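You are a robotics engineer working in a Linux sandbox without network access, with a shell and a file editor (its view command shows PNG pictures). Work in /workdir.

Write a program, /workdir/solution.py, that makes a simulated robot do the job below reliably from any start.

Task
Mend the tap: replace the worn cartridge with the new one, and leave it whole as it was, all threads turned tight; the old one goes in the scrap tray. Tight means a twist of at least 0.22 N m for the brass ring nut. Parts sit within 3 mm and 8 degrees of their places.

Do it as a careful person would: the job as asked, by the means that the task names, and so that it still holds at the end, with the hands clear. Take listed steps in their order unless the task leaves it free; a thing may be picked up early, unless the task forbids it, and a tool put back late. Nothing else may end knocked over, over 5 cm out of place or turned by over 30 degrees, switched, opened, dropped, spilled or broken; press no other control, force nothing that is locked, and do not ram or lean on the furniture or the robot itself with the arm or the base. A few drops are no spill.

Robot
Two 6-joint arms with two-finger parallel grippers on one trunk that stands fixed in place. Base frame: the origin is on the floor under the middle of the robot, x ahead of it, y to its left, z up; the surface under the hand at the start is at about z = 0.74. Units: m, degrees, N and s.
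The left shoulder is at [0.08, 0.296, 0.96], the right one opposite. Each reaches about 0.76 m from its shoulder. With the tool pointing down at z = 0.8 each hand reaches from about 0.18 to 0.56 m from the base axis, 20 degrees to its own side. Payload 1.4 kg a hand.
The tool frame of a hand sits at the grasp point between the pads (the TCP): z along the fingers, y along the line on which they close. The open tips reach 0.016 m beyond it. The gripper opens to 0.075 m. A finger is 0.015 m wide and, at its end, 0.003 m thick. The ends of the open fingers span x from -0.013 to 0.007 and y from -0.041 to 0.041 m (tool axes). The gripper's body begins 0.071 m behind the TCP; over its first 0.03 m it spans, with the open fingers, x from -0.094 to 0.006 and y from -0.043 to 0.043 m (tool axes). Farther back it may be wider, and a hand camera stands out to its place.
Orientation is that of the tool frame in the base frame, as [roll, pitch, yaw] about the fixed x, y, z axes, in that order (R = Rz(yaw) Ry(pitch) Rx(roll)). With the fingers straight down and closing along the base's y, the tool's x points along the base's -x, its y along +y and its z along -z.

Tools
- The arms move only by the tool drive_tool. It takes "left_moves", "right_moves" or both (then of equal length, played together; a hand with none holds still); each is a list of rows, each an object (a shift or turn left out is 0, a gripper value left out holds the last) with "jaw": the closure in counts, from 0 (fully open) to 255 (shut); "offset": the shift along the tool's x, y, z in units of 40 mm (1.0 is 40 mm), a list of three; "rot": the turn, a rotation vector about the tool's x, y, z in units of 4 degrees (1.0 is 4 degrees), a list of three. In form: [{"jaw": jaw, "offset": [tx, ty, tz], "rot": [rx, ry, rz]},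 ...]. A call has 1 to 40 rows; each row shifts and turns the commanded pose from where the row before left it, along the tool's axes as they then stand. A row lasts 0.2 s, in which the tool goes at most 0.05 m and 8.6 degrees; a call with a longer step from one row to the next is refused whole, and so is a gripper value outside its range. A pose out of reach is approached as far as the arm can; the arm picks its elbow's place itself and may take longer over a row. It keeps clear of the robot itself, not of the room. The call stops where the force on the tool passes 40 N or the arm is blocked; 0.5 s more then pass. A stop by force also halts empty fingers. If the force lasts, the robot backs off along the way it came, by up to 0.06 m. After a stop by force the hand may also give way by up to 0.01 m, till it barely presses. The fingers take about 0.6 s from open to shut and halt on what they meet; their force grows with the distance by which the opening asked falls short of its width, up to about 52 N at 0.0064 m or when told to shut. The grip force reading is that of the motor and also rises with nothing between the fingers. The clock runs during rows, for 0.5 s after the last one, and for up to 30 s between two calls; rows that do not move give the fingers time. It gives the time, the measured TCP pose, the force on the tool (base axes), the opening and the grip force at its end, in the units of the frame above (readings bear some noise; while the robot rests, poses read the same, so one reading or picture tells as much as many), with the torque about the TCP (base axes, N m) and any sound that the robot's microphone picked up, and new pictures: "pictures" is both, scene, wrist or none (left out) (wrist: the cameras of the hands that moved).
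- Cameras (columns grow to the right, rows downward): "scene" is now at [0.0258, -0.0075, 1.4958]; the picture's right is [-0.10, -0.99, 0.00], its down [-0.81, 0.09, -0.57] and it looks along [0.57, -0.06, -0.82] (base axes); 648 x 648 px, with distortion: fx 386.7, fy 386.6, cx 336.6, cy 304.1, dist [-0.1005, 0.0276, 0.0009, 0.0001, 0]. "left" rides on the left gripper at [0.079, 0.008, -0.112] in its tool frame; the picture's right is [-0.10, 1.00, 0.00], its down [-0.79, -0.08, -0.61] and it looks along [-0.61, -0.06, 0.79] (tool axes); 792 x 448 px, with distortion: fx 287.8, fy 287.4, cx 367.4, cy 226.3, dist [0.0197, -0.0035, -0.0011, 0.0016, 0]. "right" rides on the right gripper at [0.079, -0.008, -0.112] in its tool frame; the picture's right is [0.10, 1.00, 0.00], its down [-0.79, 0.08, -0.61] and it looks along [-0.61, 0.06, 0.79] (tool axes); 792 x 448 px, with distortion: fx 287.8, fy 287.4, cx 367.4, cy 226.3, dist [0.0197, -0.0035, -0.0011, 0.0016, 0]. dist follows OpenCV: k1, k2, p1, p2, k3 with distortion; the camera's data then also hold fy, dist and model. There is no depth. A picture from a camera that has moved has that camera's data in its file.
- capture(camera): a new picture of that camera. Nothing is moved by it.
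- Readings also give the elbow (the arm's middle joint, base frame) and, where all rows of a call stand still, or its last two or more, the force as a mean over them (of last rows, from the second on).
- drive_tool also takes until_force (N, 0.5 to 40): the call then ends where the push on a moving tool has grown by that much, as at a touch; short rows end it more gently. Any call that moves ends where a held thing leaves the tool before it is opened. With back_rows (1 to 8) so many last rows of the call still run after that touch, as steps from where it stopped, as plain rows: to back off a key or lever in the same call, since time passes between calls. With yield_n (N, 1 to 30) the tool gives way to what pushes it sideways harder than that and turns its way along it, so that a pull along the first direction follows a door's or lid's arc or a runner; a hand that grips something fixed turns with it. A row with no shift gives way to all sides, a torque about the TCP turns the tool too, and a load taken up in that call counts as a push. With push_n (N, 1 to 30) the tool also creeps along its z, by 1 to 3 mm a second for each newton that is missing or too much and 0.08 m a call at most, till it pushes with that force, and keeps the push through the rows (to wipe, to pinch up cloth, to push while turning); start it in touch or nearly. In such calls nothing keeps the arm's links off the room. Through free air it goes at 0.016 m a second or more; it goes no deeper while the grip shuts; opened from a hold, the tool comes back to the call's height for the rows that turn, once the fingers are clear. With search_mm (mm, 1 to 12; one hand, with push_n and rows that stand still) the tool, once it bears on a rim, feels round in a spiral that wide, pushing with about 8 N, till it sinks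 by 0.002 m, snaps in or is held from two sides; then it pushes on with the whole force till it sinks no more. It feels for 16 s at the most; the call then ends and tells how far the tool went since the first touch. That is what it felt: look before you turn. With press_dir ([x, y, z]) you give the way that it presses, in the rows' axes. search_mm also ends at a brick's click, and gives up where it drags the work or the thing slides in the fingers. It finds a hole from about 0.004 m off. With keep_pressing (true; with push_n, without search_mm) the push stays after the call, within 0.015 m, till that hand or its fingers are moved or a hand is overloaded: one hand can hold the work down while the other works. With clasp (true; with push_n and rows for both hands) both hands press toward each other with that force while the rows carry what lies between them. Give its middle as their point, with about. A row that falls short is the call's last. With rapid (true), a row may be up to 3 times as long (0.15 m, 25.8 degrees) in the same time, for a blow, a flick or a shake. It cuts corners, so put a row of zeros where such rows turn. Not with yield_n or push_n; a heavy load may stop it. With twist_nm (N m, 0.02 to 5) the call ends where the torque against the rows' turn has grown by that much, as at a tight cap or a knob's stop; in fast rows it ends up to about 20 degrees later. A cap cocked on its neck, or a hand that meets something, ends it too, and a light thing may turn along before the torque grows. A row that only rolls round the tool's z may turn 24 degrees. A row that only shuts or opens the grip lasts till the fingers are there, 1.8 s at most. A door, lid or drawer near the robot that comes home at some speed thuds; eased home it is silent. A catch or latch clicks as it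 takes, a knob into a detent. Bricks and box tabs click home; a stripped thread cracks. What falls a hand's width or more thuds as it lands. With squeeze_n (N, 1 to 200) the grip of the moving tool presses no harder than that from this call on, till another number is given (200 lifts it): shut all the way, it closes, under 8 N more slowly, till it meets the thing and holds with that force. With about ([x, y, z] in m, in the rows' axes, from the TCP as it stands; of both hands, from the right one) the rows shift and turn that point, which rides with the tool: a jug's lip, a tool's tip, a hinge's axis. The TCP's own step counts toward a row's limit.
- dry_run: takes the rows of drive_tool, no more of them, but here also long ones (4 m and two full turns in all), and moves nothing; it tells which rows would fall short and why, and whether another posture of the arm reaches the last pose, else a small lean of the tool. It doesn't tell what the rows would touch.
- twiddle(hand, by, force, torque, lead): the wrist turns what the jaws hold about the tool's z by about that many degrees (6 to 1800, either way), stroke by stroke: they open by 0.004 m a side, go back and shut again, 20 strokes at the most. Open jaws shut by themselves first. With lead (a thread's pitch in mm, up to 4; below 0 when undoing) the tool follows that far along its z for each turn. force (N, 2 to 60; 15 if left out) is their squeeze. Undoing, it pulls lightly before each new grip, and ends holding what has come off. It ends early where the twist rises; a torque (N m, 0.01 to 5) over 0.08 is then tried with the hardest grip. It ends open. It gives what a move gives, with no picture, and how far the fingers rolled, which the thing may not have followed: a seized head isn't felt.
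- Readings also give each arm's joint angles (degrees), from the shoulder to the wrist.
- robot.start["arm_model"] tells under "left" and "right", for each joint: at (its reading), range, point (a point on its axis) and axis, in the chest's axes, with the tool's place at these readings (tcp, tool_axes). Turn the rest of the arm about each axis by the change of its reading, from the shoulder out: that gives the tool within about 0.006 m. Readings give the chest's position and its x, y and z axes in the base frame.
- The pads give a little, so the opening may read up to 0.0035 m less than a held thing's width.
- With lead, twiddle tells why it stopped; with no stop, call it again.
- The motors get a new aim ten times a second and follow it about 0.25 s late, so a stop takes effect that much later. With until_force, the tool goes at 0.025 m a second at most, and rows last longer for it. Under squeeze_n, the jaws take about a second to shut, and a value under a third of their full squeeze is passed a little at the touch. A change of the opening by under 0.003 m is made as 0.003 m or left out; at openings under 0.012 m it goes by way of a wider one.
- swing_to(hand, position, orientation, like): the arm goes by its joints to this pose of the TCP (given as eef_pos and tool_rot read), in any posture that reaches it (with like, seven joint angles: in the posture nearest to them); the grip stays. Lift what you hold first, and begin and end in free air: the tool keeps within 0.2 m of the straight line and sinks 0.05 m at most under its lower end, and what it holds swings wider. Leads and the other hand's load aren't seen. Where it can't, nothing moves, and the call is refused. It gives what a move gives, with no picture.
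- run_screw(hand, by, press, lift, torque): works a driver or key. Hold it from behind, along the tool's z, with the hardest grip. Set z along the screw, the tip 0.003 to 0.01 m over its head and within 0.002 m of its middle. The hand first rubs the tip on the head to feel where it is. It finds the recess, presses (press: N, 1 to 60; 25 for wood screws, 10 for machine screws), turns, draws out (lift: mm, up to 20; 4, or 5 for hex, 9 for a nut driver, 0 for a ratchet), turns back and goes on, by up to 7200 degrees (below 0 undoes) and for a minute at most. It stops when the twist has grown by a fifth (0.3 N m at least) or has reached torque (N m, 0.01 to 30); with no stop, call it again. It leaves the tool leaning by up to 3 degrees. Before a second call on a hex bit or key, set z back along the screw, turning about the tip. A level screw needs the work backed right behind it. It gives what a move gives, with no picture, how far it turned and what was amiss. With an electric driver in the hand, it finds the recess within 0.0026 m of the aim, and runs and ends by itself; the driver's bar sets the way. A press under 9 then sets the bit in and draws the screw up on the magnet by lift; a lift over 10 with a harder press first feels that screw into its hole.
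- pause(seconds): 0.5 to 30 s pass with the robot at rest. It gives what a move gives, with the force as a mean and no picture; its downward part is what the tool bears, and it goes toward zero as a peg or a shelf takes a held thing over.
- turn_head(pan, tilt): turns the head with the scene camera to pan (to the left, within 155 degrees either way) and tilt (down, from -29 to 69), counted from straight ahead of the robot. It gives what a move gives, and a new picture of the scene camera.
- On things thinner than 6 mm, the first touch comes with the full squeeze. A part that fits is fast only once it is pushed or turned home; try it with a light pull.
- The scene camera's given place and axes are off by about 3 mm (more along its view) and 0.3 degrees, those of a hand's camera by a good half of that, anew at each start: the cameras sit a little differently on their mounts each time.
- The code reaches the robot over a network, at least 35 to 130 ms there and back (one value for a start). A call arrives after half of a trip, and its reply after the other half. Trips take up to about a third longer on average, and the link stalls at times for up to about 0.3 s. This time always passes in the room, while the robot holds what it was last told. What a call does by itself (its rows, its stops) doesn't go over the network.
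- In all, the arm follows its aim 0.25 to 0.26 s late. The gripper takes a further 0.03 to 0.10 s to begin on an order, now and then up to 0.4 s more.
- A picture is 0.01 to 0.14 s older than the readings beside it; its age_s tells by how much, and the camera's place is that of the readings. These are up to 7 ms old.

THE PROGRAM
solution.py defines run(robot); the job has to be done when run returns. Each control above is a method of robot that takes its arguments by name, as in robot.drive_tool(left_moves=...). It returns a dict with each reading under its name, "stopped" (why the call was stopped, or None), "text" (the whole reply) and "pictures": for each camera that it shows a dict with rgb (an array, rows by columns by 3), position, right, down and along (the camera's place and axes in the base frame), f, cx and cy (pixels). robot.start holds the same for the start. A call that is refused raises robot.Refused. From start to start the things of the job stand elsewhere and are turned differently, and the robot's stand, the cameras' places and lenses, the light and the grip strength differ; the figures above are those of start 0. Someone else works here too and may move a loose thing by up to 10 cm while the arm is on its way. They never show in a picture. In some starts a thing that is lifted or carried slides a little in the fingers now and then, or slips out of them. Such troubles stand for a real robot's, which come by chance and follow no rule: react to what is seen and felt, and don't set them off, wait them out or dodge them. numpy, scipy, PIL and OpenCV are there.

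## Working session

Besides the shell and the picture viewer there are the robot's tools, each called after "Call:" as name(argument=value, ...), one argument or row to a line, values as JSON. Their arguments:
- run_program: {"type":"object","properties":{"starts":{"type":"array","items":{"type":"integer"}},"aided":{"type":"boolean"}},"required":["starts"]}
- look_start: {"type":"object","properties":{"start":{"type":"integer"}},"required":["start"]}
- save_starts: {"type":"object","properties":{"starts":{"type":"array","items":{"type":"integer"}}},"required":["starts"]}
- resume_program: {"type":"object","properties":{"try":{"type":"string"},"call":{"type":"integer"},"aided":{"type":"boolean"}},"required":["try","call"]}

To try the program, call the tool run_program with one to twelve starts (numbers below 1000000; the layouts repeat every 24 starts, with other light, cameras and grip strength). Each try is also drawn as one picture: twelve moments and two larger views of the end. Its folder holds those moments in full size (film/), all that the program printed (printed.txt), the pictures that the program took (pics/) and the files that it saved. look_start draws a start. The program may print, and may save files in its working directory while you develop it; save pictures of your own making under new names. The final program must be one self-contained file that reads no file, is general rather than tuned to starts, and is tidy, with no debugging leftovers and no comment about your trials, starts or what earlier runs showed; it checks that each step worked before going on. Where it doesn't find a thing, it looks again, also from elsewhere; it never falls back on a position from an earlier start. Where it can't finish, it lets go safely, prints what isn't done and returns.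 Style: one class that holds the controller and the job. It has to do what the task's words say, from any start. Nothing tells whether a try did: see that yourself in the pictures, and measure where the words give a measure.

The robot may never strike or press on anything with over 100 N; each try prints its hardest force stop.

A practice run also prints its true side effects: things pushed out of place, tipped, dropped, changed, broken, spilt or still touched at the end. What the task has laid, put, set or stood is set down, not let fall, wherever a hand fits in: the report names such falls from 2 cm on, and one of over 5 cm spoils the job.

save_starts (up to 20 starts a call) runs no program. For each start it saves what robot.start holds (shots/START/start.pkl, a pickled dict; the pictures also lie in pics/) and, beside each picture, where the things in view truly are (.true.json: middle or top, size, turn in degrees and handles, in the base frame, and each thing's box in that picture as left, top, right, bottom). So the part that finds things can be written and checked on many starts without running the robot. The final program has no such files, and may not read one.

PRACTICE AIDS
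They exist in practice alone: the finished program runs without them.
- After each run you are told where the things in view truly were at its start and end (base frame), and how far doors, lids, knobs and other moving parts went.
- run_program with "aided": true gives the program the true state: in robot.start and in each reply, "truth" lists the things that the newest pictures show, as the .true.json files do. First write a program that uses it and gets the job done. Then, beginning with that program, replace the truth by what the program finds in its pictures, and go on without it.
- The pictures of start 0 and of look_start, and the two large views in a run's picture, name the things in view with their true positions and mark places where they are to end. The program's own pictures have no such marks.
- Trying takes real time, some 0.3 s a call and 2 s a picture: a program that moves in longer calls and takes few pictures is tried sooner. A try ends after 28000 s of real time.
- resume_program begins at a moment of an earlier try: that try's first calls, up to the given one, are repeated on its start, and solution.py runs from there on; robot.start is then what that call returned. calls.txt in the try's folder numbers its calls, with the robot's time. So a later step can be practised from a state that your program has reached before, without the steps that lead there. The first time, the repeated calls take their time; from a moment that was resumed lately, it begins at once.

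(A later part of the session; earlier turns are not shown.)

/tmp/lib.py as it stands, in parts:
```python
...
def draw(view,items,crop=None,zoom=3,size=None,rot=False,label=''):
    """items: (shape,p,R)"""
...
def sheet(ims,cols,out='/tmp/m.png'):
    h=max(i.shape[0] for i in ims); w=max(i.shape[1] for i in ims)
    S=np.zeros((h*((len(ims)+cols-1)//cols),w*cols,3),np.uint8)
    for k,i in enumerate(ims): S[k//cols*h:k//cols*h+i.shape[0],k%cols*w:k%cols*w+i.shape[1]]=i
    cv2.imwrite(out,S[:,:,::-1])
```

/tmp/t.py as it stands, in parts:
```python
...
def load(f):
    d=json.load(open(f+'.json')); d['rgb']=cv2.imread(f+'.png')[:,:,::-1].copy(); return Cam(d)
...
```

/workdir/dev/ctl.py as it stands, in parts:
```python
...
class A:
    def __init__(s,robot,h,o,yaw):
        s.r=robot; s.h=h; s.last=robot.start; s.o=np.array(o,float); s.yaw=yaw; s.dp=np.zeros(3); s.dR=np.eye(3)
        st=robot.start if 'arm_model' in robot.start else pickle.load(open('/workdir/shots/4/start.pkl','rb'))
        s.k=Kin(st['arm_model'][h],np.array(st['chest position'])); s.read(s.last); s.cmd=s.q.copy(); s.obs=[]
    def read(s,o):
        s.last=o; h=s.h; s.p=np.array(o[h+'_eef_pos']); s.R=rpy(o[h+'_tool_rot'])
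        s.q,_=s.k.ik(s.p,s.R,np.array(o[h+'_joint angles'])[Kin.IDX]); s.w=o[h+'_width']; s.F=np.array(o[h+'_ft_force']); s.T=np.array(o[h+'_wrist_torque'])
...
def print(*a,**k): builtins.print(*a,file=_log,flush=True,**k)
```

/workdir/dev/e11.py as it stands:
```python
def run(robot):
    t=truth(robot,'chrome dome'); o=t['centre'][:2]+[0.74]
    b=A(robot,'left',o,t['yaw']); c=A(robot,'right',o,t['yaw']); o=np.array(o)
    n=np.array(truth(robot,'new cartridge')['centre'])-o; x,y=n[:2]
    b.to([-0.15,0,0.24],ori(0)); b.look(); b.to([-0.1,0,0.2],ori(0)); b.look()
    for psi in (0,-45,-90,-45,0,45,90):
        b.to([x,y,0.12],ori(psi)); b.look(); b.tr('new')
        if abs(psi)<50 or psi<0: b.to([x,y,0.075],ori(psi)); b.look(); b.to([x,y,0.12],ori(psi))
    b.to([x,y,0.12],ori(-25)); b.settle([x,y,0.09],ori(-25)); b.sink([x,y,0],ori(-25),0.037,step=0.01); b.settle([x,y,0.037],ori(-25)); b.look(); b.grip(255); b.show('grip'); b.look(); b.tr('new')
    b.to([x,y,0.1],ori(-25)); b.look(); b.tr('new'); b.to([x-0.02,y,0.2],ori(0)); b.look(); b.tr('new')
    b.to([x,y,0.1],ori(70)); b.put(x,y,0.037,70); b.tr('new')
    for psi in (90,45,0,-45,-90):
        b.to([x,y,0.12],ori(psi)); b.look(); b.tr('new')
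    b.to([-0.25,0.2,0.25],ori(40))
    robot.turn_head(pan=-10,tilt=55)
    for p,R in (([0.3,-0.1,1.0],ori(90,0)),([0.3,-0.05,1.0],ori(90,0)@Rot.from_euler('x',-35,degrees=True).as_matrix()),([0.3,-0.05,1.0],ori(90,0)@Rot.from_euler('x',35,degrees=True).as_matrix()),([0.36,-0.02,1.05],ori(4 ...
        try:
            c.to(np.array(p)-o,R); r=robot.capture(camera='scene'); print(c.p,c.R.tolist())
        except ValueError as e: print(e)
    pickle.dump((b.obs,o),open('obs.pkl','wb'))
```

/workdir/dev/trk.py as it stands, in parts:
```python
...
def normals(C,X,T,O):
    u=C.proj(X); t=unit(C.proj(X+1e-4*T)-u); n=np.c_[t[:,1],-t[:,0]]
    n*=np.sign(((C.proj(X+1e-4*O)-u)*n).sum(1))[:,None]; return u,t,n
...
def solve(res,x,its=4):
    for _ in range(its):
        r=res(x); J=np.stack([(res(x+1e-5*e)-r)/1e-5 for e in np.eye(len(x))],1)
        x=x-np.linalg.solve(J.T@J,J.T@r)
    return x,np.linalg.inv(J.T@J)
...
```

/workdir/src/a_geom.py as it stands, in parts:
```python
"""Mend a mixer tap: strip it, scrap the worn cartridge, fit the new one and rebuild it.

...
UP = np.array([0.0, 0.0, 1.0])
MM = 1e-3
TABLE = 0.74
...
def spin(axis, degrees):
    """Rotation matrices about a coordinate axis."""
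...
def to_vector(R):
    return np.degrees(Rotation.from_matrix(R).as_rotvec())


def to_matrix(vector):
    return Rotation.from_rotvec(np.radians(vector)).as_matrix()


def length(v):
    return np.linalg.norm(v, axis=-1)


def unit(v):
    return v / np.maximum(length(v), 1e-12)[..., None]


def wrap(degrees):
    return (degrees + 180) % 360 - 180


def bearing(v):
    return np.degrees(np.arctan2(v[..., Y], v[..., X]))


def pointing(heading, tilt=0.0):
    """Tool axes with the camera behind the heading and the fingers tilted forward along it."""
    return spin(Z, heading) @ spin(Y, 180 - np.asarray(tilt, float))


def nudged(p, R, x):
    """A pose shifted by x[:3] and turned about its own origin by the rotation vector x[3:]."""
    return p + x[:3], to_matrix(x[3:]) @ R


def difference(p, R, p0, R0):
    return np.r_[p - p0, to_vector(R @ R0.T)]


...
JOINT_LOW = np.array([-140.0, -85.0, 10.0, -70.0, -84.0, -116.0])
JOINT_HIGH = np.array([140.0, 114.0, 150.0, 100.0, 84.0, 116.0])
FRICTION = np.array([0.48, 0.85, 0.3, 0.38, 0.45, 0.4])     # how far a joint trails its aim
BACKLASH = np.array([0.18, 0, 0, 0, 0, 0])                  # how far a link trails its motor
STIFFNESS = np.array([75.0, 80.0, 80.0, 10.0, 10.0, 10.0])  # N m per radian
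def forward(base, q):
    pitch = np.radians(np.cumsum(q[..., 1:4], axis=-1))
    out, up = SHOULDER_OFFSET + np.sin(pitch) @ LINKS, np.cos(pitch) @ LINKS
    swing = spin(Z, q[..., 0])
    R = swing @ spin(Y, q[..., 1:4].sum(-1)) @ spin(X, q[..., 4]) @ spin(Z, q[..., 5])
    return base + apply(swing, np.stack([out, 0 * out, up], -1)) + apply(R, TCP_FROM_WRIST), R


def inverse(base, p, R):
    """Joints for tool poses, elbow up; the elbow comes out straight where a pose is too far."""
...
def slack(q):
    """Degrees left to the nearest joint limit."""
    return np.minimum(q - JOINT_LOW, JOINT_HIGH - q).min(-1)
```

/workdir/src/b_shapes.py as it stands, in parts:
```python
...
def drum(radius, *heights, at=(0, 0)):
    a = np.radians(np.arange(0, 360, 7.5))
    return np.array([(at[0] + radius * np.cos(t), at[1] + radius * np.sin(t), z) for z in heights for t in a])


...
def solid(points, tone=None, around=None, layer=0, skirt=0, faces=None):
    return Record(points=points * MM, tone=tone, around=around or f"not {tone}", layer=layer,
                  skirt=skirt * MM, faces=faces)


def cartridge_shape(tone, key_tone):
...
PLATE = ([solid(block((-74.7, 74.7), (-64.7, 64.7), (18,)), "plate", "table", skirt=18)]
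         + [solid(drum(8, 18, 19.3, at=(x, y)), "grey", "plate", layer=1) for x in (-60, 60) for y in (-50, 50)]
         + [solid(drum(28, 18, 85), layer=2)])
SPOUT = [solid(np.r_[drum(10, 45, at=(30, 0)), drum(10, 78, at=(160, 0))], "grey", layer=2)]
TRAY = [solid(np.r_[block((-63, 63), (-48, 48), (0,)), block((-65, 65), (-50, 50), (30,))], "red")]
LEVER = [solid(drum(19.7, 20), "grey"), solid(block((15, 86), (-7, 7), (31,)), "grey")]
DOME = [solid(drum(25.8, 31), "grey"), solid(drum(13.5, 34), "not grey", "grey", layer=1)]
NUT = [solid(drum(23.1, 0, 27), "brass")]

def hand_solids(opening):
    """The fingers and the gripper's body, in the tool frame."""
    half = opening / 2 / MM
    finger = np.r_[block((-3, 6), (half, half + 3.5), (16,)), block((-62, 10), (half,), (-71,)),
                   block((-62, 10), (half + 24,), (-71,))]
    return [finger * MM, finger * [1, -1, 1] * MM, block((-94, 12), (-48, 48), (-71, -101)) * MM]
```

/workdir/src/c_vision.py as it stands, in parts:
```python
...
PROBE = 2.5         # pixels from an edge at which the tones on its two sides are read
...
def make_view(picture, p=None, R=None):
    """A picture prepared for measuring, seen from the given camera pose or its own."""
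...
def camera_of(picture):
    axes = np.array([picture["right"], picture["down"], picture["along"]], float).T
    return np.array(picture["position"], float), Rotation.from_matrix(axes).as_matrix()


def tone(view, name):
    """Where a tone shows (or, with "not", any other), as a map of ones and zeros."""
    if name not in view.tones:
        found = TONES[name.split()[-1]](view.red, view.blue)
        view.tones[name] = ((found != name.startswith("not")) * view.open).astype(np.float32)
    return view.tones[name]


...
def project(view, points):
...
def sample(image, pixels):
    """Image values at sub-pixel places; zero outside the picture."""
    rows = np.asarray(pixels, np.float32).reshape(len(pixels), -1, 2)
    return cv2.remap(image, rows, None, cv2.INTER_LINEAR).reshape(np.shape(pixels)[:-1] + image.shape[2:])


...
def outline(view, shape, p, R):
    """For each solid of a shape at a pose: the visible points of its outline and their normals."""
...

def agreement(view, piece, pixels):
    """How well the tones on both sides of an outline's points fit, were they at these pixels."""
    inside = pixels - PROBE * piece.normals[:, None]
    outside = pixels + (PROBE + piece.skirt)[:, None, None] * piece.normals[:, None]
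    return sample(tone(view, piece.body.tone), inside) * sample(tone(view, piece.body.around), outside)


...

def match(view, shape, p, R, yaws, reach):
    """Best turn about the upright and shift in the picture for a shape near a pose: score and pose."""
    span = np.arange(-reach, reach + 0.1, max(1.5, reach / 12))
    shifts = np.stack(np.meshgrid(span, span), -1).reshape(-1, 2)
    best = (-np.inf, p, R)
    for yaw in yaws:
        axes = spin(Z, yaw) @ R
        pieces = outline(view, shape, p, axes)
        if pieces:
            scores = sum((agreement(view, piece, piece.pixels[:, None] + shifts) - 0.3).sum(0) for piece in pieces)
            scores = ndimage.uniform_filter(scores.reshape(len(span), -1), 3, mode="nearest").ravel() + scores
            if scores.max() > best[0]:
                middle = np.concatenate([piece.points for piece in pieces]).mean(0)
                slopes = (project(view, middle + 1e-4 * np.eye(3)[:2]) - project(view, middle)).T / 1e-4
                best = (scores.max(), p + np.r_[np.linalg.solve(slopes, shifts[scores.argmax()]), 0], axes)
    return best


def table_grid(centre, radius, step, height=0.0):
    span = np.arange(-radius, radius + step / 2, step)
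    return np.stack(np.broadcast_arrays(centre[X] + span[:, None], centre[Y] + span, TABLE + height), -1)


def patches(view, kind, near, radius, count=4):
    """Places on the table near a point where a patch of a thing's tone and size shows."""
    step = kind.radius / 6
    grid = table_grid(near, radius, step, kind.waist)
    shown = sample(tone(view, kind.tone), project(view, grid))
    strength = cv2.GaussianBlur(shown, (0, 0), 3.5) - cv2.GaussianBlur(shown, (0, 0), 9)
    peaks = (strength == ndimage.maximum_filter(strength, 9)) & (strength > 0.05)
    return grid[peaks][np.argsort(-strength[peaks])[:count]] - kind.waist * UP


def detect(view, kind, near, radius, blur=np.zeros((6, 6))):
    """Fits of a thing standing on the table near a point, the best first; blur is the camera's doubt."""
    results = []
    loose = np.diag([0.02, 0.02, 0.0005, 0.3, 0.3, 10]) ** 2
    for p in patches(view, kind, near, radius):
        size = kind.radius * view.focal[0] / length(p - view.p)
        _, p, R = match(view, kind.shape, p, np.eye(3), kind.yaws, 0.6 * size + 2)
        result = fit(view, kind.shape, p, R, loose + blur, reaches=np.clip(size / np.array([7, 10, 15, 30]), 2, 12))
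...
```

View /tmp/m.png

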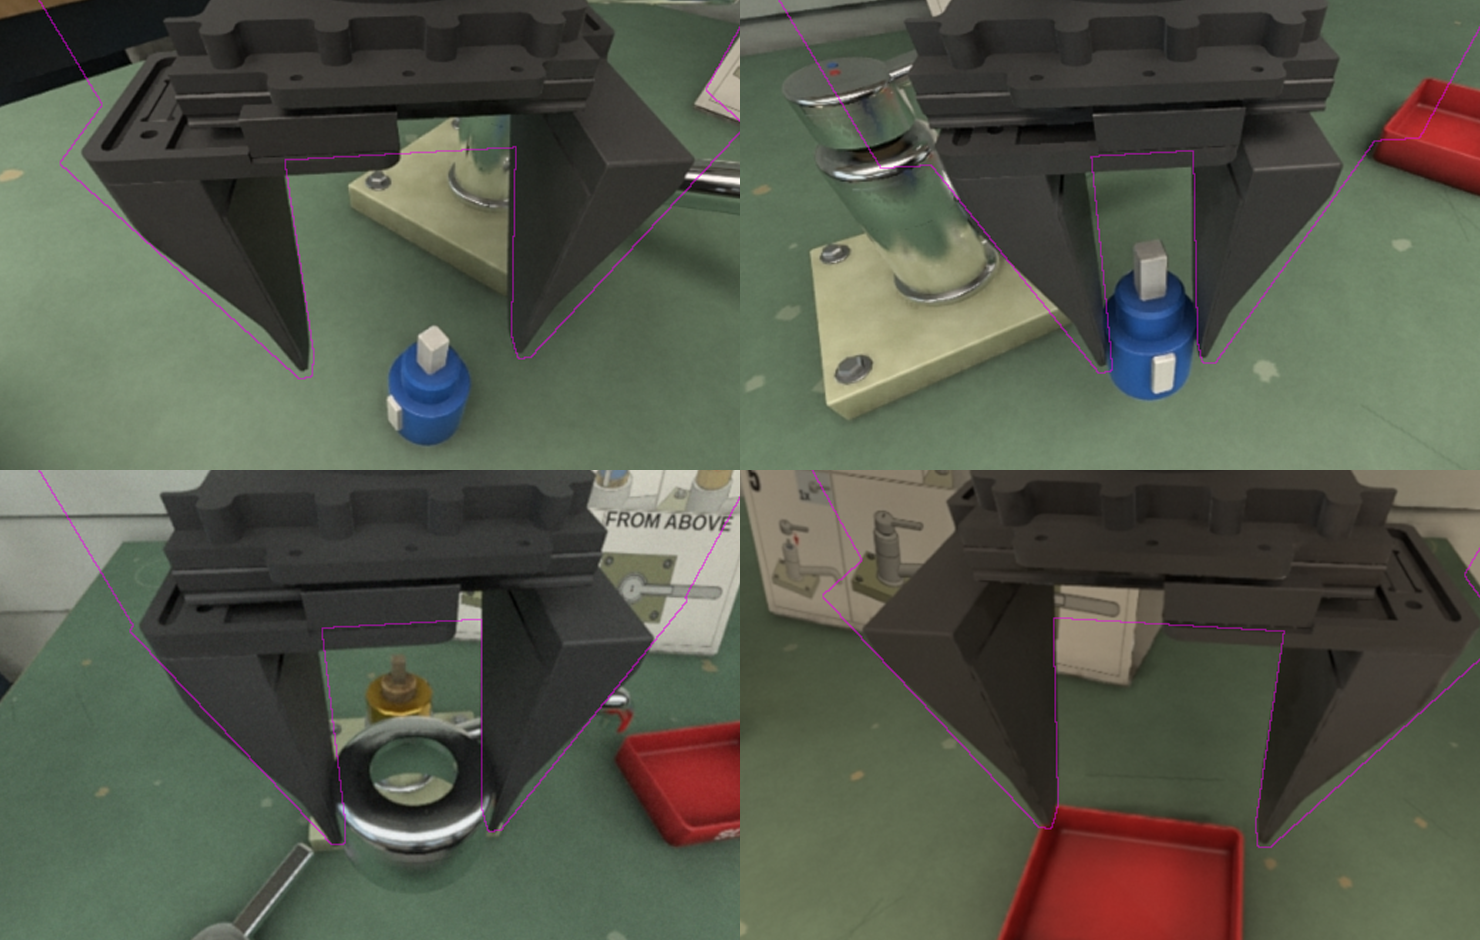

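```bash
cd /workdir/src; python3 - <<'E'
import re
s=open('b_shapes.py').read()
s=s.replace('''SPOUT = [solid(np.r_[drum(10, 45, at=(30, 0)), drum(10, 78, at=(160, 0))], "grey", layer=2)]
''','''SPOUT = np.linspace((80, 0, 64), (160, 0, 82), 12) * MM
''')
s=s.replace('(-71, -101)','(-67, -97)')
s=s.replace('''def hand_solids''','''def thing(name, shape, tone, radius, waist, top, period=0, **more):
    """What is known of a thing (mm): its waist is the height of its middle as it shows in its tone."""
    yaws = np.arange(0, period, 10) if period else [0]
    return Record(name=name, shape=shape, tone=tone, radius=radius * MM, waist=waist * MM, top=top * MM,
                  yaws=yaws, p=None, yaw=0.0, **more)


def hand_solids''')
open('b_shapes.py','w').write(s)
E
cat >> /tmp/lib.py <<'E'
K=dict(plate=thing('plate',PLATE,'plate',70,18,18,180),tray=thing('tray',TRAY,'red',57,15,30,180),new=thing('new',cartridge_shape('blue','grey'),'blue',19,22,66,360),
 worn=thing('worn',cartridge_shape('brown','brown'),'brown',19,25,66),lever=thing('lever',LEVER,'grey',20,20,33,360),dome=thing('dome',DOME,'grey',26,31,34),nut=thing('nut',NUT,'brass',24,15,27))
def tr(o,name):
    L=[t for t in o['truth'] if name in t['name'] and ('centre' in t or 'top' in t)]
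    return (np.array(L[0].get('centre',L[0].get('top'))),L[0]['yaw']) if L else None
E
cat > /tmp/t3.py <<'E'
exec(open('/tmp/lib.py').read())
ims=[]
for i in range(24):
    o=pickle.load(open(glob.glob(f'/workdir/runs/02[01]_start{i}/survey.pkl')[0],'rb'))
    v=make_view(o['pictures']['scene']); out=[f'{i:2d}']; items=[]
    for k,n in (('plate','dome'),('tray','tray'),('new','new')):
        t0=time.time(); r=detect(v,K[k],np.array([0.4,0,0]),0.7); dt=time.time()-t0; t=tr(o,n)
        if not r: out+=[k,'none']; continue
        b=r[0]; yaw=bearing(b.R[:,0]); items.append((K[k].shape,b.p,b.R))
        e=((b.p-t[0])[:2]*1e3).round(0) if t else None; dy=(wrap(yaw-t[1]+90) if k=='new' else wrap(2*(yaw-t[1]))/2) if t else 0
        out+=['|',k,e,f'{dy:.0f} {b.hits} {b.share:.2f}','next',[(x.hits,round(float(x.share),2)) for x in r[1:2]],f'{dt:.1f}s']
    print(*out)
    if i in (0,7,9,15,8,17): ims.append(draw(v,items,crop=(project(v,items[0][1])+[70,0],120),size=490))
sheet(ims,3)
E
python3 /tmp/t3.py
```

```text
 0 | plate [ 1. -7.] 0 77 0.87 next [(12, 0.17)] 0.3s | tray [ 2. -5.] -0 30 0.77 next [] 0.0s | new [ 1. -6.] 74 21 0.95 next [] 0.1s
 1 | plate [6. 7.] 0 69 0.82 next [(13, 0.27)] 0.3s | tray [3. 7.] 0 27 0.75 next [] 0.0s | new [6. 7.] 172 19 0.90 next [] 0.1s
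 2 | plate [4. 5.] -0 54 0.74 next [(17, 0.27)] 0.3s | tray [1. 6.] -0 25 0.76 next [] 0.0s | new [4. 3.] -130 18 0.86 next [] 0.1s
 3 | plate [4. 6.] 0 59 0.74 next [(13, 0.21)] 0.3s | tray [5. 6.] -0 32 0.89 next [] 0.0s | new [6. 4.] -52 17 0.81 next [] 0.1s
 4 | plate [2. 7.] -0 67 0.83 next [(9, 0.13)] 0.3s | tray [-1.  6.] 0 26 0.63 next [] 0.0s | new [-1.  7.] -16 22 1.00 next [] 0.1s
 5 | plate [1. 1.] 0 59 0.79 next [(10, 0.17)] 0.3s | tray [1. 5.] 0 22 0.76 next [] 0.0s | new [1. 2.] 35 20 0.95 next [] 0.1s
 6 | plate [ 8. -0.] -0 63 0.84 next [(14, 0.23)] 0.3s | tray [7. 2.] 0 36 0.95 next [] 0.0s | new [ 9. -0.] -1 21 0.68 next [] 0.1s
 7 | plate [ 4. -2.] 0 63 0.84 next [(13, 0.2)] 0.3s | tray [ 4. -5.] 0 41 0.98 next [] 0.0s | new [ 2. -4.] 33 9 0.43 next [] 0.1s
 8 | plate [3. 5.] -0 64 0.81 next [(17, 0.26)] 0.3s | tray [-2.  7.] 0 28 0.93 next [] 0.0s | new [1. 5.] -134 19 0.90 next [] 0.1s
 9 | plate [-1. -3.] -0 69 0.84 next [(11, 0.17)] 0.3s | tray [-1. -1.] 0 29 0.78 next [] 0.0s | new [-2. -1.] 68 21 0.95 next [] 0.1s
10 | plate [4. 5.] 0 61 0.80 next [(12, 0.19)] 0.3s | tray [4. 7.] 1 25 0.86 next [] 0.0s | new [4. 5.] -135 14 0.67 next [] 0.1s
11 | plate [-1.  3.] -0 54 0.78 next [(10, 0.17)] 0.3s | tray [-3.  0.] -0 34 0.94 next [] 0.0s | new [-2.  2.] 93 21 1.00 next [] 0.1s
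12 | plate [2. 2.] 0 59 0.80 next [(13, 0.2)] 0.3s | tray [4. 2.] 0 32 0.97 next [] 0.0s | new [5. 1.] 172 17 0.81 next [] 0.1s
13 | plate [-3.  3.] -0 63 0.83 next [(9, 0.14)] 0.3s | tray [-9.  5.] -2 30 0.77 next [] 0.0s | new [-6.  4.] 25 20 0.95 next [] 0.1s
14 | plate [ 4. -0.] -0 68 0.83 next [(11, 0.18)] 0.3s | tray [ 3. -1.] -1 33 1.00 next [] 0.0s | new [ 4. -2.] 68 21 1.00 next [] 0.1s
15 | plate [ 2. -0.] 0 57 0.76 next [(13, 0.22)] 0.3s | tray [ 2. -2.] -0 26 0.87 next [] 0.0s | new [ 2. -2.] 32 13 0.65 next [] 0.1s
16 | plate [3. 4.] -0 64 0.83 next [(11, 0.17)] 0.3s | tray [1. 5.] 0 32 0.97 next [] 0.0s | new [4. 4.] -4 25 0.81 next [] 0.1s
17 | plate [5. 3.] -0 66 0.84 next [(11, 0.18)] 0.3s | tray [2. 5.] 1 32 1.00 next [] 0.0s | new [4. 2.] 7 20 0.95 next [] 0.1s
18 | plate [-0.  6.] -0 55 0.79 next [(11, 0.19)] 0.3s | tray [-3.  7.] -1 35 0.90 next [] 0.0s | new [-2.  5.] 54 21 1.00 next [] 0.1s
19 | plate [ 6. -0.] -0 60 0.80 next [(11, 0.16)] 0.3s | tray [4. 3.] -0 24 0.83 next [] 0.0s | new [ 5. -0.] 27 19 0.90 next [] 0.1s
20 | plate [ 1. -0.] -1 56 0.73 next [(9, 0.16)] 0.3s | tray [0. 1.] -0 27 0.77 next [] 0.0s | new [-1.  1.] 62 21 1.00 next [] 0.1s
21 | plate [1. 8.] 0 67 0.81 next [(10, 0.16)] 0.3s | tray [0. 8.] 1 41 0.98 next [] 0.0s | new [2. 7.] 1 28 0.90 next [] 0.1s
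22 | plate [-5.  2.] 0 62 0.79 next [(13, 0.19)] 0.3s | tray [-3.  5.] 1 32 0.89 next [] 0.0s | new [-4.  5.] 156 20 0.95 next [] 0.1s
23 | plate [0. 7.] 0 75 0.88 next [(10, 0.15)] 0.3s | tray [-2.  6.] -0 36 0.92 next [] 0.0s | new [0. 8.] 104 21 1.00 next [] 0.1s
```

View /tmp/m.png

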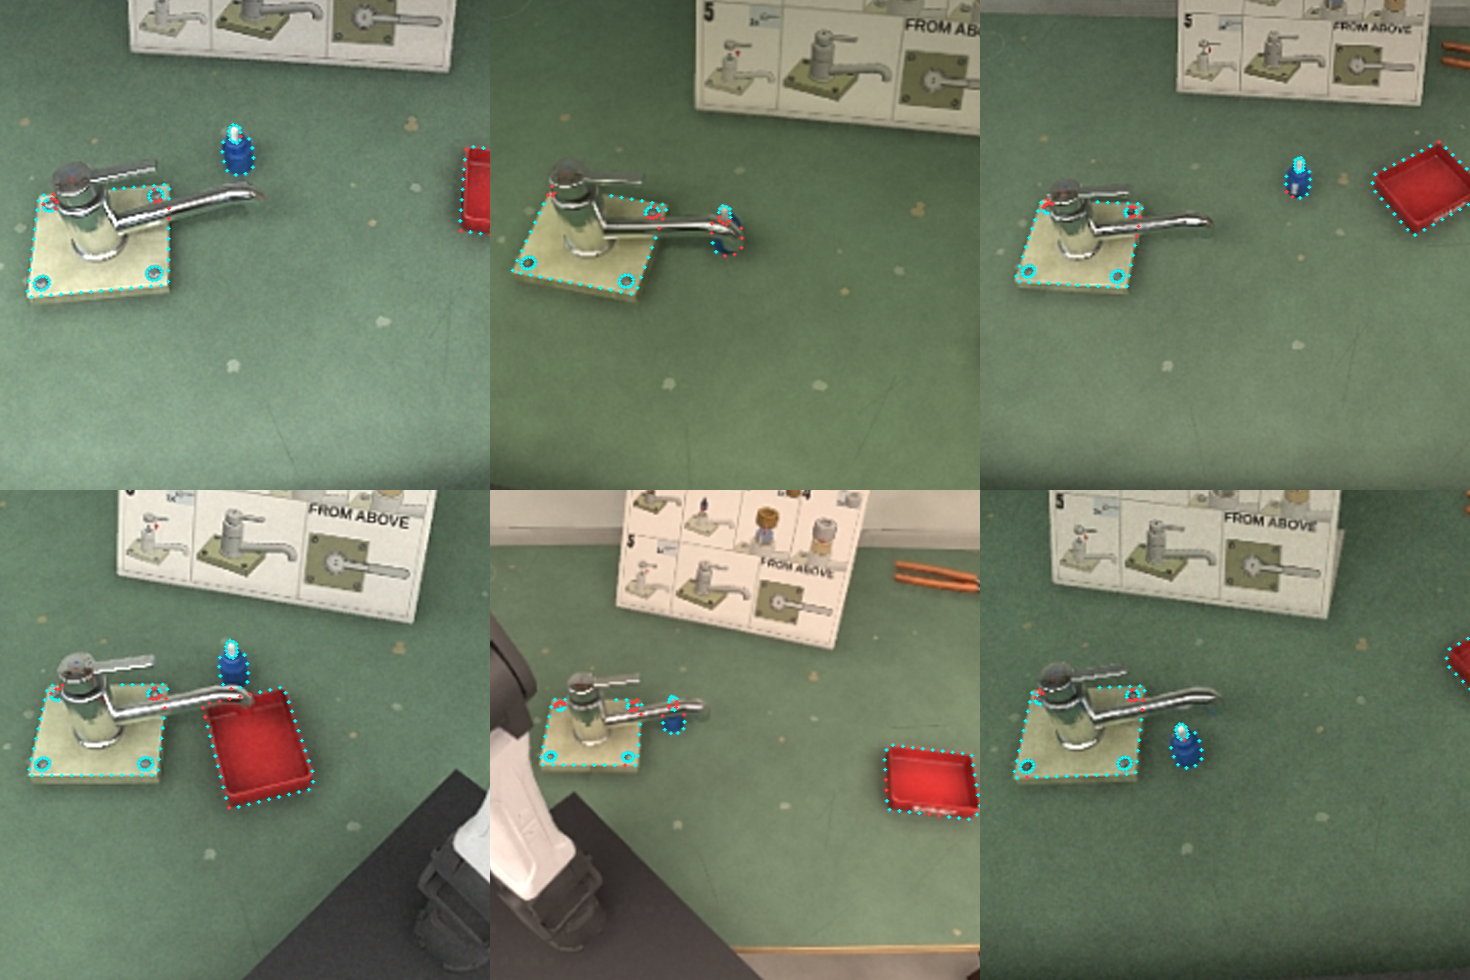

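```bash
cd /workdir/src; cat > b_shapes.py <<'E'


# ---------------------------------------------------------------- the things (written in mm)
# A shape is a list of convex solids. The outline of a solid is looked for between its own tone
# and the one around it; it is hidden by other solids of the same layer or a higher one.
# Chrome sides mirror the table, so of chrome parts only the grey top is modelled.

def drum(radius, *heights, at=(0, 0)):
    angles = np.radians(np.arange(0, 360, 7.5))
    return np.array([(at[X] + radius * np.cos(a), at[Y] + radius * np.sin(a), z) for z in heights for a in angles])


def block(xs, ys, zs):
    return np.array([(x, y, z) for x in xs for y in ys for z in zs], float)


def solid(points, tone=None, around=None, layer=0, skirt=0, faces=None):
    return Record(points=points * MM, tone=tone, around=around or f"not {tone}", layer=layer,
                  skirt=skirt * MM, faces=faces)


def thing(name, shape, radius, waist, bulk, period=0, **sizes):
    """A thing's model. waist: the height of its middle as it shows; period: the turn after which
    it looks the same (0 if round); bulk: rounded boxes (x, half length, half width, radius, top).
    Parts also have: seat, the height of their foot on the tap; rim, that at which they stall if
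    offered off-centre; clear, that at which they are free of the tap; grip, the height of the TCP
    over their foot; and width, between the fingers.
    """
    return Record(name=name, shape=shape, radius=radius * MM, waist=waist * MM, bulk=np.array(bulk) * MM,
                  period=period, p=None, yaw=0.0, where="table", **{k: v * MM for k, v in sizes.items()})


def tap_model():
    plate = solid(block((-74.7, 74.7), (-64.7, 64.7), (18,)), "plate", "table", skirt=18)
    washers = [solid(drum(8, 18, 19.3, at=(x, y)), "grey", "plate", layer=1) for x in (-60, 60) for y in (-50, 50)]
    body = solid(drum(28, 18, 85), layer=2)
    bulk = [(0, 75, 65, 0, 24), (0, 0, 0, 27, 85), (55, 30, 0, 11, 70), (125, 40, 0, 11, 86)]
    return thing("tap", [plate, *washers, body], 70, 18, bulk, period=180)


def tray_model():
    shape = [solid(np.r_[block((-63, 63), (-48, 48), (0,)), block((-65, 65), (-50, 50), (30,))], "red")]
    return thing("scrap tray", shape, 57, 15, [(0, 65, 50, 0, 30)], period=180, floor=4)


def lever_model():
    shape = [solid(drum(19.7, 20), "grey"), solid(block((15, 86), (-7, 7), (31,)), "grey")]
    return thing("lever", shape, 20, 20, [(0, 0, 0, 21, 26), (45, 34, 0, 8, 33)], period=360,
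                 seat=114, rim=129, clear=139, grip=20, width=41)


def dome_model():
    shape = [solid(drum(25.8, 31), "grey"), solid(drum(13.5, 34), "not grey", "grey", layer=1)]
    return thing("dome", shape, 26, 31, [(0, 0, 0, 27, 34)], seat=75, rim=103, clear=139, grip=20, width=52.5)


def nut_model():
    return thing("ring nut", [solid(drum(23.1, 0, 27), "brass")], 24, 15, [(0, 0, 0, 24, 27)],
                 seat=76, rim=98, clear=139, grip=20, width=46)


def cartridge_model(name, colour, keyed):
    shape = [solid(drum(17.5, 0, 32.6), colour), solid(drum(12, 32.6, 46), colour)]
    if keyed:
        shape += [solid(block((-4.5, 4.5), (-4.5, 4.5), (46, 66)), "grey", layer=1),
                  solid(block((17.2, 19.5), (-4, 4), (9, 29)), "grey", layer=1, faces=(1, 0, 0))]
    return thing(name, shape, 19, 22, [(0, 0, 0, 19, 46), (0, 0, 0, 7, 66)], period=360 * keyed,
                 seat=65, rim=85, clear=93, grip=38, width=34)


SPOUT = np.linspace((80, 0, 64), (160, 0, 82), 12) * MM     # points along the top of the spout
KEY_SLOT = -90                                              # bearing of the key's slot from the spout
THREAD_PITCH = 1.5 * MM
THREAD_LENGTH = 1080                                        # degrees from the nut's seat till it is free
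OPEN = 75 * MM


def hand_solids(opening):
    """The two fingers, the gripper's body and its camera, as points in the tool frame."""
    half = opening / 2 / MM
    sections = ((16, -3, 6, 3.5), (0, -15, 8, 7), (-20, -29, 10, 12), (-40, -42, 10, 17), (-71, -62, 10, 24))
    finger = np.concatenate([block((front, back), (half, half + thick), (z,)) for z, front, back, thick in sections])
    body = block((-94, -40, 12), (-48, 0, 48), (-67, -97))
    return [finger * MM, finger * [1, -1, 1] * MM, body * MM]


WRIST = np.r_[block((45, 100), (-25, 25), (-100,)), block((-100, 10), (-50, 50), (-200,))] * MM
E
python3 - <<'E'
s=open('/workdir/src/c_vision.py').read()
s=s.replace('''def agreement(view, piece, pixels):
    """How well the tones on both sides of an outline's points fit, were they at these pixels."""
    inside = pixels - PROBE * piece.normals[:, None]
    outside = pixels + (PROBE + piece.skirt)''','''def agreement(view, piece, pixels, probe=PROBE):
    """How well the tones on both sides of an outline's points fit, were they at these pixels."""
    inside = pixels - probe * piece.normals[:, None]
    outside = pixels + (probe + piece.skirt)''')
a=s.index('def match(')
s=s[:a]+'''def match(view, shape, p, R, yaws, reach):
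    """The pose near (p, R), turned by one of these yaws and shifted by up to so many pixels, that suits best."""
    step = max(1.5, reach / 15)
    span = np.arange(-reach, reach + 0.1, step)
    shifts = np.stack(np.meshgrid(span, span), -1).reshape(-1, 2)
    best, pose = -np.inf, (p, R)
    for yaw in yaws:
        axes = spin(Z, yaw) @ R
        pieces = outline(view, shape, p, axes)
        if pieces:
            scores = sum((agreement(view, piece, piece.pixels[:, None] + shifts, max(PROBE, step)) - 0.3).sum(0)
                         for piece in pieces)
            scores += ndimage.uniform_filter(scores.reshape(len(span), -1), 3, mode="nearest").ravel()
            if scores.max() > best:
                middle = np.concatenate([piece.points for piece in pieces]).mean(0)
                slopes = (project(view, middle + 1e-4 * np.eye(3)[:2]) - project(view, middle)).T / 1e-4
                best, pose = scores.max(), (p + np.r_[np.linalg.lstsq(slopes, shifts[scores.argmax()], rcond=None)[0], 0], axes)
    return pose


def table_grid(centre, radius, step, height=0.0):
    span = np.arange(-radius, radius + step / 2, step)
    return np.stack(np.broadcast_arrays(centre[X] + span[:, None], centre[Y] + span, TABLE + height), -1)


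def patches(view, item, near, radius, count=4):
    """Places on the table near a point where a patch of a thing's tone and size shows."""
    grid = table_grid(near, radius, item.radius / 6, item.waist)
    shown = sample(tone(view, item.shape[0].tone), project(view, grid))
    strength = cv2.GaussianBlur(shown, (0, 0), 3.5) - cv2.GaussianBlur(shown, (0, 0), 9)
    peaks = (strength == ndimage.maximum_filter(strength, 9)) & (strength > 0.05)
    return grid[peaks][np.argsort(-strength[peaks])[:count]] - item.waist * UP


def reaches_for(pixels):
    """Narrowing search widths for edges that may lie so many pixels off at first."""
    return np.geomspace(np.clip(pixels, 3, 14), 2, 4 if pixels < 8 else 6)


def model_error(view, item, p):
    """Covariance of the pose error that a slightly wrong size or outline of a model causes."""
    waist = item.waist * UP
    small = item.radius < 0.04
    columns = [np.r_[(p + waist - view.p) * (0.01 if small else 0.002), 0, 0, 0]]
    columns += [np.r_[np.radians(np.cross(waist, axis)), axis] * (2.0 if small else 0.1) for axis in np.eye(3)[:2]]
    return np.transpose(columns) @ columns
'''
open('/workdir/src/c_vision.py','w').write(s)
E
cat > d_control.py <<'E'


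# ---------------------------------------------------------------- the robot and its job
# What is estimated of each arm: joint offsets, their drifting part, a shift of the whole arm,
# and the camera's error on its mount (shift, turn).
OFFSETS, DRIFT, SHIFT, MOUNT = slice(0, 6), slice(6, 12), slice(12, 15), slice(15, 21)
ERROR_SPREAD = np.r_[0.8, 0.8, 0.8, 4.5, 1.5, 3.5, 0.1, 0.15, 0.2, 0.3, 0.3, 0.3,
                     [20 * MM] * 3, [1.5 * MM] * 3, [0.4] * 3]
HOME = np.array([95.0, 0.0, 85.0, 85.0, 0.0, 0.0])      # swung out to the arm's own side
HEADINGS = np.arange(-180, 180, 10.0)[:, None]          # grips are chosen on this grid
TILTS = np.arange(0, 51, 5.0)
IMPOSSIBLE = 10.0                                       # the cost of a grip that can't be made
TIGHT = 0.45                                            # N m as read, which includes the wrist's friction


class TapMender:
    """Drives the two arms by what their cameras see, and mends the tap.

    A step that did not work raises RuntimeError and is tried again from the state it left.
    """

    def __init__(self, robot):
        self.robot = robot
        self.arms = [self.new_arm("left", 1), self.new_arm("right", -1)]
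        self.main = None
        self.tap, self.tray = tap_model(), tray_model()
        self.lever, self.dome, self.nut = lever_model(), dome_model(), nut_model()
        self.worn = cartridge_model("worn cartridge", "brown", keyed=False)
        self.new = cartridge_model("new cartridge", "blue", keyed=True)
        self.parts = [self.lever, self.dome, self.nut, self.worn, self.new]
        self.clutter = []
        self.spots = np.zeros((0, 3))
        self.nut_undone = 0.0

    # ------------------------------------------------------------ an arm's state

    def new_arm(self, name, side):
        start = self.robot.start
        arm = Record(name=name, side=side, base=np.array(start["chest position"]) + [0.06, 0.3 * side, 0],
                     errors=np.zeros(len(ERROR_SPREAD)), doubt=np.diag(ERROR_SPREAD ** 2),
                     q=None, part=None, hold=None, calibrated=False)
        self.read(arm, start)
        arm.aim = arm.motor
        p, R = forward(arm.base, arm.motor)
        place, axes = camera_of(start["pictures"][name])
        arm.mount = R.T @ (place - p), R.T @ axes
        return arm

    def read(self, arm, reply):
        R = Rotation.from_euler("xyz", reply[f"{arm.name}_tool_rot"], degrees=True).as_matrix()
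        arm.motor = inverse(arm.base, np.array(reply[f"{arm.name}_eef_pos"]), R)
        before = arm.motor if arm.q is None else arm.q
        arm.q = np.clip(before, arm.motor - BACKLASH, arm.motor + BACKLASH)
        arm.opening = reply[f"{arm.name}_width"]
        arm.wrench = np.r_[reply[f"{arm.name}_ft_force"], reply[f"{arm.name}_wrist_torque"]]
        arm.stopped = reply["stopped"]
        arm.heard = " ".join(line for line in reply["text"].splitlines() if line.startswith("heard"))
        kept = np.ones(len(arm.errors))
        kept[DRIFT] = np.exp(-0.02 - length(arm.q - before) / 60)
        arm.errors = arm.errors * kept
        arm.doubt = arm.doubt * np.outer(kept, kept) + np.diag((1 - kept ** 2) * ERROR_SPREAD ** 2)

    @staticmethod
    def tool(arm, q=None, errors=None):
        """Where the tool truly is, as far as the arm's errors are known."""
        q = arm.q if q is None else q
        errors = arm.errors if errors is None else errors
        return forward(arm.base + errors[SHIFT], q + errors[OFFSETS] + errors[DRIFT])

    @staticmethod
    def joints(arm, p, R):
        return inverse(arm.base + arm.errors[SHIFT], p, R) - arm.errors[OFFSETS] - arm.errors[DRIFT]

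    def reach(self, arm, p, R):
        """Joints for a pose; where it is out of reach, the tool leans outward as little as will do."""
        leans = np.arange(0, 40, 0.25)[:, None] * unit(np.cross(p - arm.base, UP))
        options = self.joints(arm, p, to_matrix(leans) @ R)
        return np.clip(options[np.argmax(np.minimum(slack(options), 0))], JOINT_LOW, JOINT_HIGH)

    def camera(self, arm, errors=None):
        errors = arm.errors if errors is None else errors
        p, R = self.tool(arm, errors=errors)
        place, axes = nudged(*arm.mount, errors[MOUNT])
        return p + R @ place, R @ axes

    def held_pose(self, arm):
        p, R = self.tool(arm)
        return p + R @ arm.hold[0], R @ arm.hold[1]

    @staticmethod
    def jacobian(arm):
        """The tool's shift (m) and turn (rad) per radian of each joint."""
        p, R = forward(arm.base, arm.motor)
        columns = [difference(*forward(arm.base, arm.motor + 0.01 * e), p, R) / 0.01 for e in np.eye(6)]
        return np.transpose(columns) * np.repeat([np.degrees(1), 1], 3)[:, None]

    # ------------------------------------------------------------ moving

    def send(self, arm, aims, opening=None, rest=0, **options):
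        """Set the fingers, if an opening is given, then lead the arm's aim through these joints."""
        rows = [] if opening is None else [{"jaw": int(round(255 * (1 - min(opening / OPEN, 1))))}]
        for aim in aims:
            step = difference(*forward(arm.base, aim), *forward(arm.base, arm.aim))
            count = int(max(length(step[:3]) / 0.047, length(step[3:]) / 8.3)) + 1
            p, R = forward(arm.base, np.linspace(arm.aim, aim, count + 1))
            rows += [{"offset": (R[i].T @ (p[i + 1] - p[i]) / 0.04).tolist(),
                      "rot": (to_vector(R[i].T @ R[i + 1]) / 4).tolist()} for i in range(count)]
            arm.aim = aim
        rows += [{}] * rest
        for first in range(0, len(rows), 40):
            self.read(arm, self.robot.drive_tool(**{f"{arm.name}_moves": rows[first:first + 40]}, **options))
            if arm.stopped:
                arm.aim = arm.motor
                break
        if arm.part and arm.opening < arm.part.width - 8 * MM:
            self.lose(arm)

    def follow(self, arm, path, free=True, **options):
        """Run through joint positions, one a row, aiming ahead of each by the joints' friction.

        After a move in free air the lead is known to equal the friction, which corrects the
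        account that is kept of the aim.
        """
        start, lead, aims = arm.q, arm.aim - arm.q, []
        for before, q in zip([start, *path], path):
            way = np.sign(q - before)
            grown = way * np.minimum(way * (lead + 4 * (q - before)), FRICTION)
            lead = np.where(way * lead < FRICTION, np.where(way == 0, lead, grown), lead)
            aims.append(q + lead)
        self.send(arm, aims, **options)
        if free and not arm.stopped:
            way = np.sign(arm.q - start)
            last = np.sign(path[-1] - [start, *path][len(path) // 2])
            sliding = (abs(arm.q - start) > 0.35) & (last == way) & (way * lead > 0.99 * FRICTION)
            lead = arm.aim - arm.q
            arm.aim = arm.q + np.clip(lead - 0.6 * sliding * (lead - way * FRICTION), -1.15 * FRICTION, 1.15 * FRICTION)

    def paced(self, arm, path, stride, turn):
        """A fine joint path resampled into rows of at most this length and turn, eased at both ends."""
        p, R = forward(arm.base, path)
        cost = np.maximum(length(np.diff(p, axis=0)) / stride, length(to_vector(R[1:] @ R[:-1].transpose(0, 2, 1))) / turn)
        run = np.r_[0, np.cumsum(cost + 1e-9)]
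        u = np.linspace(0, 1, int(np.ceil(1.15 * run[-1])) + 1)[1:]
        at = run[-1] * (u - 0.15 * np.sin(2 * np.pi * u) / (2 * np.pi))
        return np.stack([np.interp(at, run, joint) for joint in path.T], -1)

    def glide(self, arm, p, R, stride=0.02, **options):
        """Move the tool along a straight line."""
        p0, R0 = self.tool(arm)
        step = difference(p, R, p0, R0)
        count = int(max(length(step[:3]) / 0.01, length(step[3:]) / 4)) + 1
        path = [arm.q] + [self.reach(arm, *nudged(p0, R0, u * step)) for u in np.arange(1, count + 1) / count]
        self.follow(arm, self.paced(arm, np.array(path), stride, 6), **options)

    def settle(self, arm, p, R, tolerance=1 * MM, tries=5):
        """Bring the tool to a pose and creep up on it; tells whether it got there."""
        for _ in range(tries):
            error = difference(*self.tool(arm), *self.tool(arm, self.reach(arm, p, R)))
            if length(error * [1, 1, 0.5, 0, 0, 0]) < tolerance and length(error[3:]) < tolerance / MM:
                return True
            self.glide(arm, p, R)
        return False

    def travel(self, arm, goal, opening=None):
        """Go to joint positions through free air, arching over whatever is in the way."""
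        u = np.linspace(0, 1, 41)[:, None]
        direct = arm.q + (goal - arm.q) * (3 * u ** 2 - 2 * u ** 3)
        arches = np.array([0, 3, 6, 10, 15, 22, 30])
        paths = direct - arches[:, None, None] * np.sin(np.pi * u) * np.eye(6)[1]
        room = self.clearance(self.hand_points(arm, arm.opening), *self.tool(arm, paths))
        path = paths[np.argmax(np.minimum(room, 0.04).mean(1) - 2e-5 * arches)]
        self.follow(arm, self.paced(arm, path, 0.04, 7.8), opening=opening, rest=1)
        if arm.stopped:
            raise RuntimeError(f"the {arm.name} arm was stopped on its way")

    def rise(self, arm, height):
        """Lift the tool straight up to a height above the table."""
        p, R = self.tool(arm)
        if p[Z] < TABLE + height:
            self.glide(arm, np.r_[p[:2], TABLE + height], R)

    def go_home(self, arm):
        home = HOME * [arm.side, 1, 1, 1, 1, 1]
        if length(arm.q - home) > 5:
            self.travel(arm, home)

    def push(self, arm, newtons):
        """Bear down (or, below zero, pull up) with a force, through the joints' own springiness.

        A pull is aimed straight up, so that the hand doesn't jump sideways as the part comes free.
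        """
        J = self.jacobian(arm)[:3]
        force = np.linalg.solve(J / STIFFNESS @ J.T, UP) if newtons < 0 else UP
        aim = arm.motor - np.degrees(J.T @ force / STIFFNESS) * newtons / force[Z]
        self.send(arm, np.linspace(arm.aim, np.clip(aim, JOINT_LOW - 1, JOINT_HIGH + 1), 3)[1:], rest=1)

    def relax(self, arm):
        self.send(arm, [arm.q + np.clip(arm.aim - arm.q, -FRICTION / 2, FRICTION / 2)])

    def sink(self, arm, p, R, step=3 * MM):
        """Lower the tool in steps to a pose beneath it; tells whether it got there unhindered."""
        stalls = 0
        while stalls < 3:
            height = self.tool(arm)[0][Z]
            if height < p[Z] + 1 * MM:
                return True
            self.follow(arm, [self.reach(arm, np.r_[p[:2], height - step], R)], free=False)
            stalled = height - self.tool(arm)[0][Z] < 0.3 * step
            stalls = stalls + 1 + (arm.wrench[Z] > 5.5) if stalled else 0
        return False

    # ------------------------------------------------------------ room to move in

    def things(self):
        return [item for item in (self.tap, self.tray, *self.parts, *self.clutter)
                if item.p is not None and item.where != "hand"]

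    def distance(self, points, spare=None):
        """How far points are from the nearest thing; those that stand at the spared place don't count."""
        room = np.full(points.shape[:-1], 1.0)
        for item in self.things():
            if spare is None or length((item.p - spare)[:2]) > 0.01:
                local = (points - item.p) @ spin(Z, item.yaw)
                for x, half_length, half_width, radius, top in item.bulk:
                    aside = np.hypot(np.maximum(abs(local[..., X] - x) - half_length, 0),
                                     np.maximum(abs(local[..., Y]) - half_width, 0))
                    room = np.minimum(room, np.maximum(aside - radius, local[..., Z] - top))
        return room

    def clearance(self, points, p, R, spare=None):
        """For each tool pose, how near these points of the hand come to a thing or the table."""
        world = np.asarray(p)[..., None, :] + points @ np.swapaxes(R, -1, -2)
        return np.minimum(self.distance(world, spare), world[..., Z] - TABLE + 0.015).min(-1)

    @staticmethod
    def hand_points(arm, opening):
        points = [*hand_solids(opening), WRIST]
        if arm.part:
            for x, half_length, _, radius, top in arm.part.bulk:
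                reach = half_length + radius
                points.append(arm.hold[0] + block((x - reach, x, x + reach), (-radius, radius), (0, top)) @ arm.hold[1].T)
        return np.concatenate(points)

    @staticmethod
    def gape(part):
        """The opening with which the fingers come to a part and leave it."""
        return min(part.width + 24 * MM, OPEN)

    def grip_costs(self, arm, part, foot, lift=0.03):
        """How awkward it is to hold a part at a place and lift it, for every heading and tilt."""
        p, R = foot + part.grip * UP, pointing(HEADINGS, TILTS)
        low, high = self.joints(arm, p, R), self.joints(arm, p + lift * UP, R)
        spare = np.minimum(slack(low), slack(high))
        bend = np.minimum(low, high)[..., 2]
        room = self.clearance(self.hand_points(arm, self.gape(part)), p, R, spare=foot)
        return (0.02 * abs(TILTS - 5) + 0.002 * abs(low[..., 5]) + 0.03 * np.maximum(30 - bend, 0)
                + 0.1 * np.maximum(6 - spare, 0) + 100 * np.maximum(0.02 - room, 0)
                + IMPOSSIBLE * ((spare < 0) | (room < 3 * MM)))

    @staticmethod
    def cheapest(costs):
        i, j = np.unravel_index(np.argmin(costs), costs.shape)
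        return HEADINGS[i, 0], TILTS[j]
E
```

```text
(no output)
```

```bash
cd /workdir/src; cat > /tmp/t4.py <<'E'
exec(open('/tmp/lib.py').read())
def hit(v,uv,z):
    K_=np.array([[v.focal[0],0,v.centre[0]],[0,v.focal[1],v.centre[1]],[0,0,1]]); n=cv2.undistortPoints(np.array(uv,float).reshape(-1,1,2),K_,np.array(v.dist,float)).reshape(-1,2)
    d=np.c_[n,np.ones(len(n))]@v.R.T; return v.p+d*((z-v.p[2])/d[:,2:])
for i,uv in ((19,[((577-486)/.75,(781-486)/.75),((564-486)/.75,(880-486)/.75),((870-486)/.75,(741-486)/.75),((902-486)/.75,(826-486)/.75)]),(9,[(311/.75,248/.75),(388/.75,307/.75)]),(8,[(83/.75,(875-486)/.75),(429/.75,(891-486)/.75)])):
    o=pickle.load(open(glob.glob(f'/workdir/runs/02[01]_start{i}/survey.pkl')[0],'rb')); v=make_view(o['pictures']['scene'])
    print(v.p*1e3,[ (hit(v,uv,z)[:,:2]*1e3).round().tolist() for z in (0.80,0.86,0.9)])
print([k for k in o]); print(o['text'][:300])
E
python3 /tmp/t4.py
```

```text
Traceback (most recent call last):
  File "/tmp/t4.py", line 1, in <module>
    exec(open('/tmp/lib.py').read())
    ~~~~^^^^^^^^^^^^^^^^^^^^^^^^^^^^
  File "<string>", line 31, in <module>
NameError: name 'PLATE' is not defined
```

```bash
cd /workdir/src; python3 - <<'E'
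s=open('/tmp/lib.py').read()
a=s.index('K=dict('); b=s.index('def tr(')
s=s[:a]+s[b:]
open('/workdir/src/lib.py','w').write(s)
E
sed -i 's#/tmp/lib.py#/workdir/src/lib.py#' /tmp/t4.py; python3 /tmp/t4.py
```

```text
[  14.6   -8.5 1484.3] [[[181.0, 466.0], [-78.0, 468.0], [181.0, -463.0], [-77.0, -465.0]], [[166.0, 425.0], [-70.0, 426.0], [166.0, -423.0], [-69.0, -425.0]], [[157.0, 397.0], [-64.0, 399.0], [156.0, -396.0], [-64.0, -398.0]]]
[   4.4  -51.4 1495.5] [[[173.0, -467.0], [-84.0, -467.0]], [[158.0, -431.0], [-77.0, -431.0]], [[149.0, -407.0], [-72.0, -407.0]]]
[  38.5    3.  1515.3] [[[176.0, 475.0], [172.0, -458.0]], [[164.0, 435.0], [161.0, -420.0]], [[156.0, 409.0], [153.0, -394.0]]]
['stopped', 'text', 'taken', 'truth', 'pictures']
taken
```

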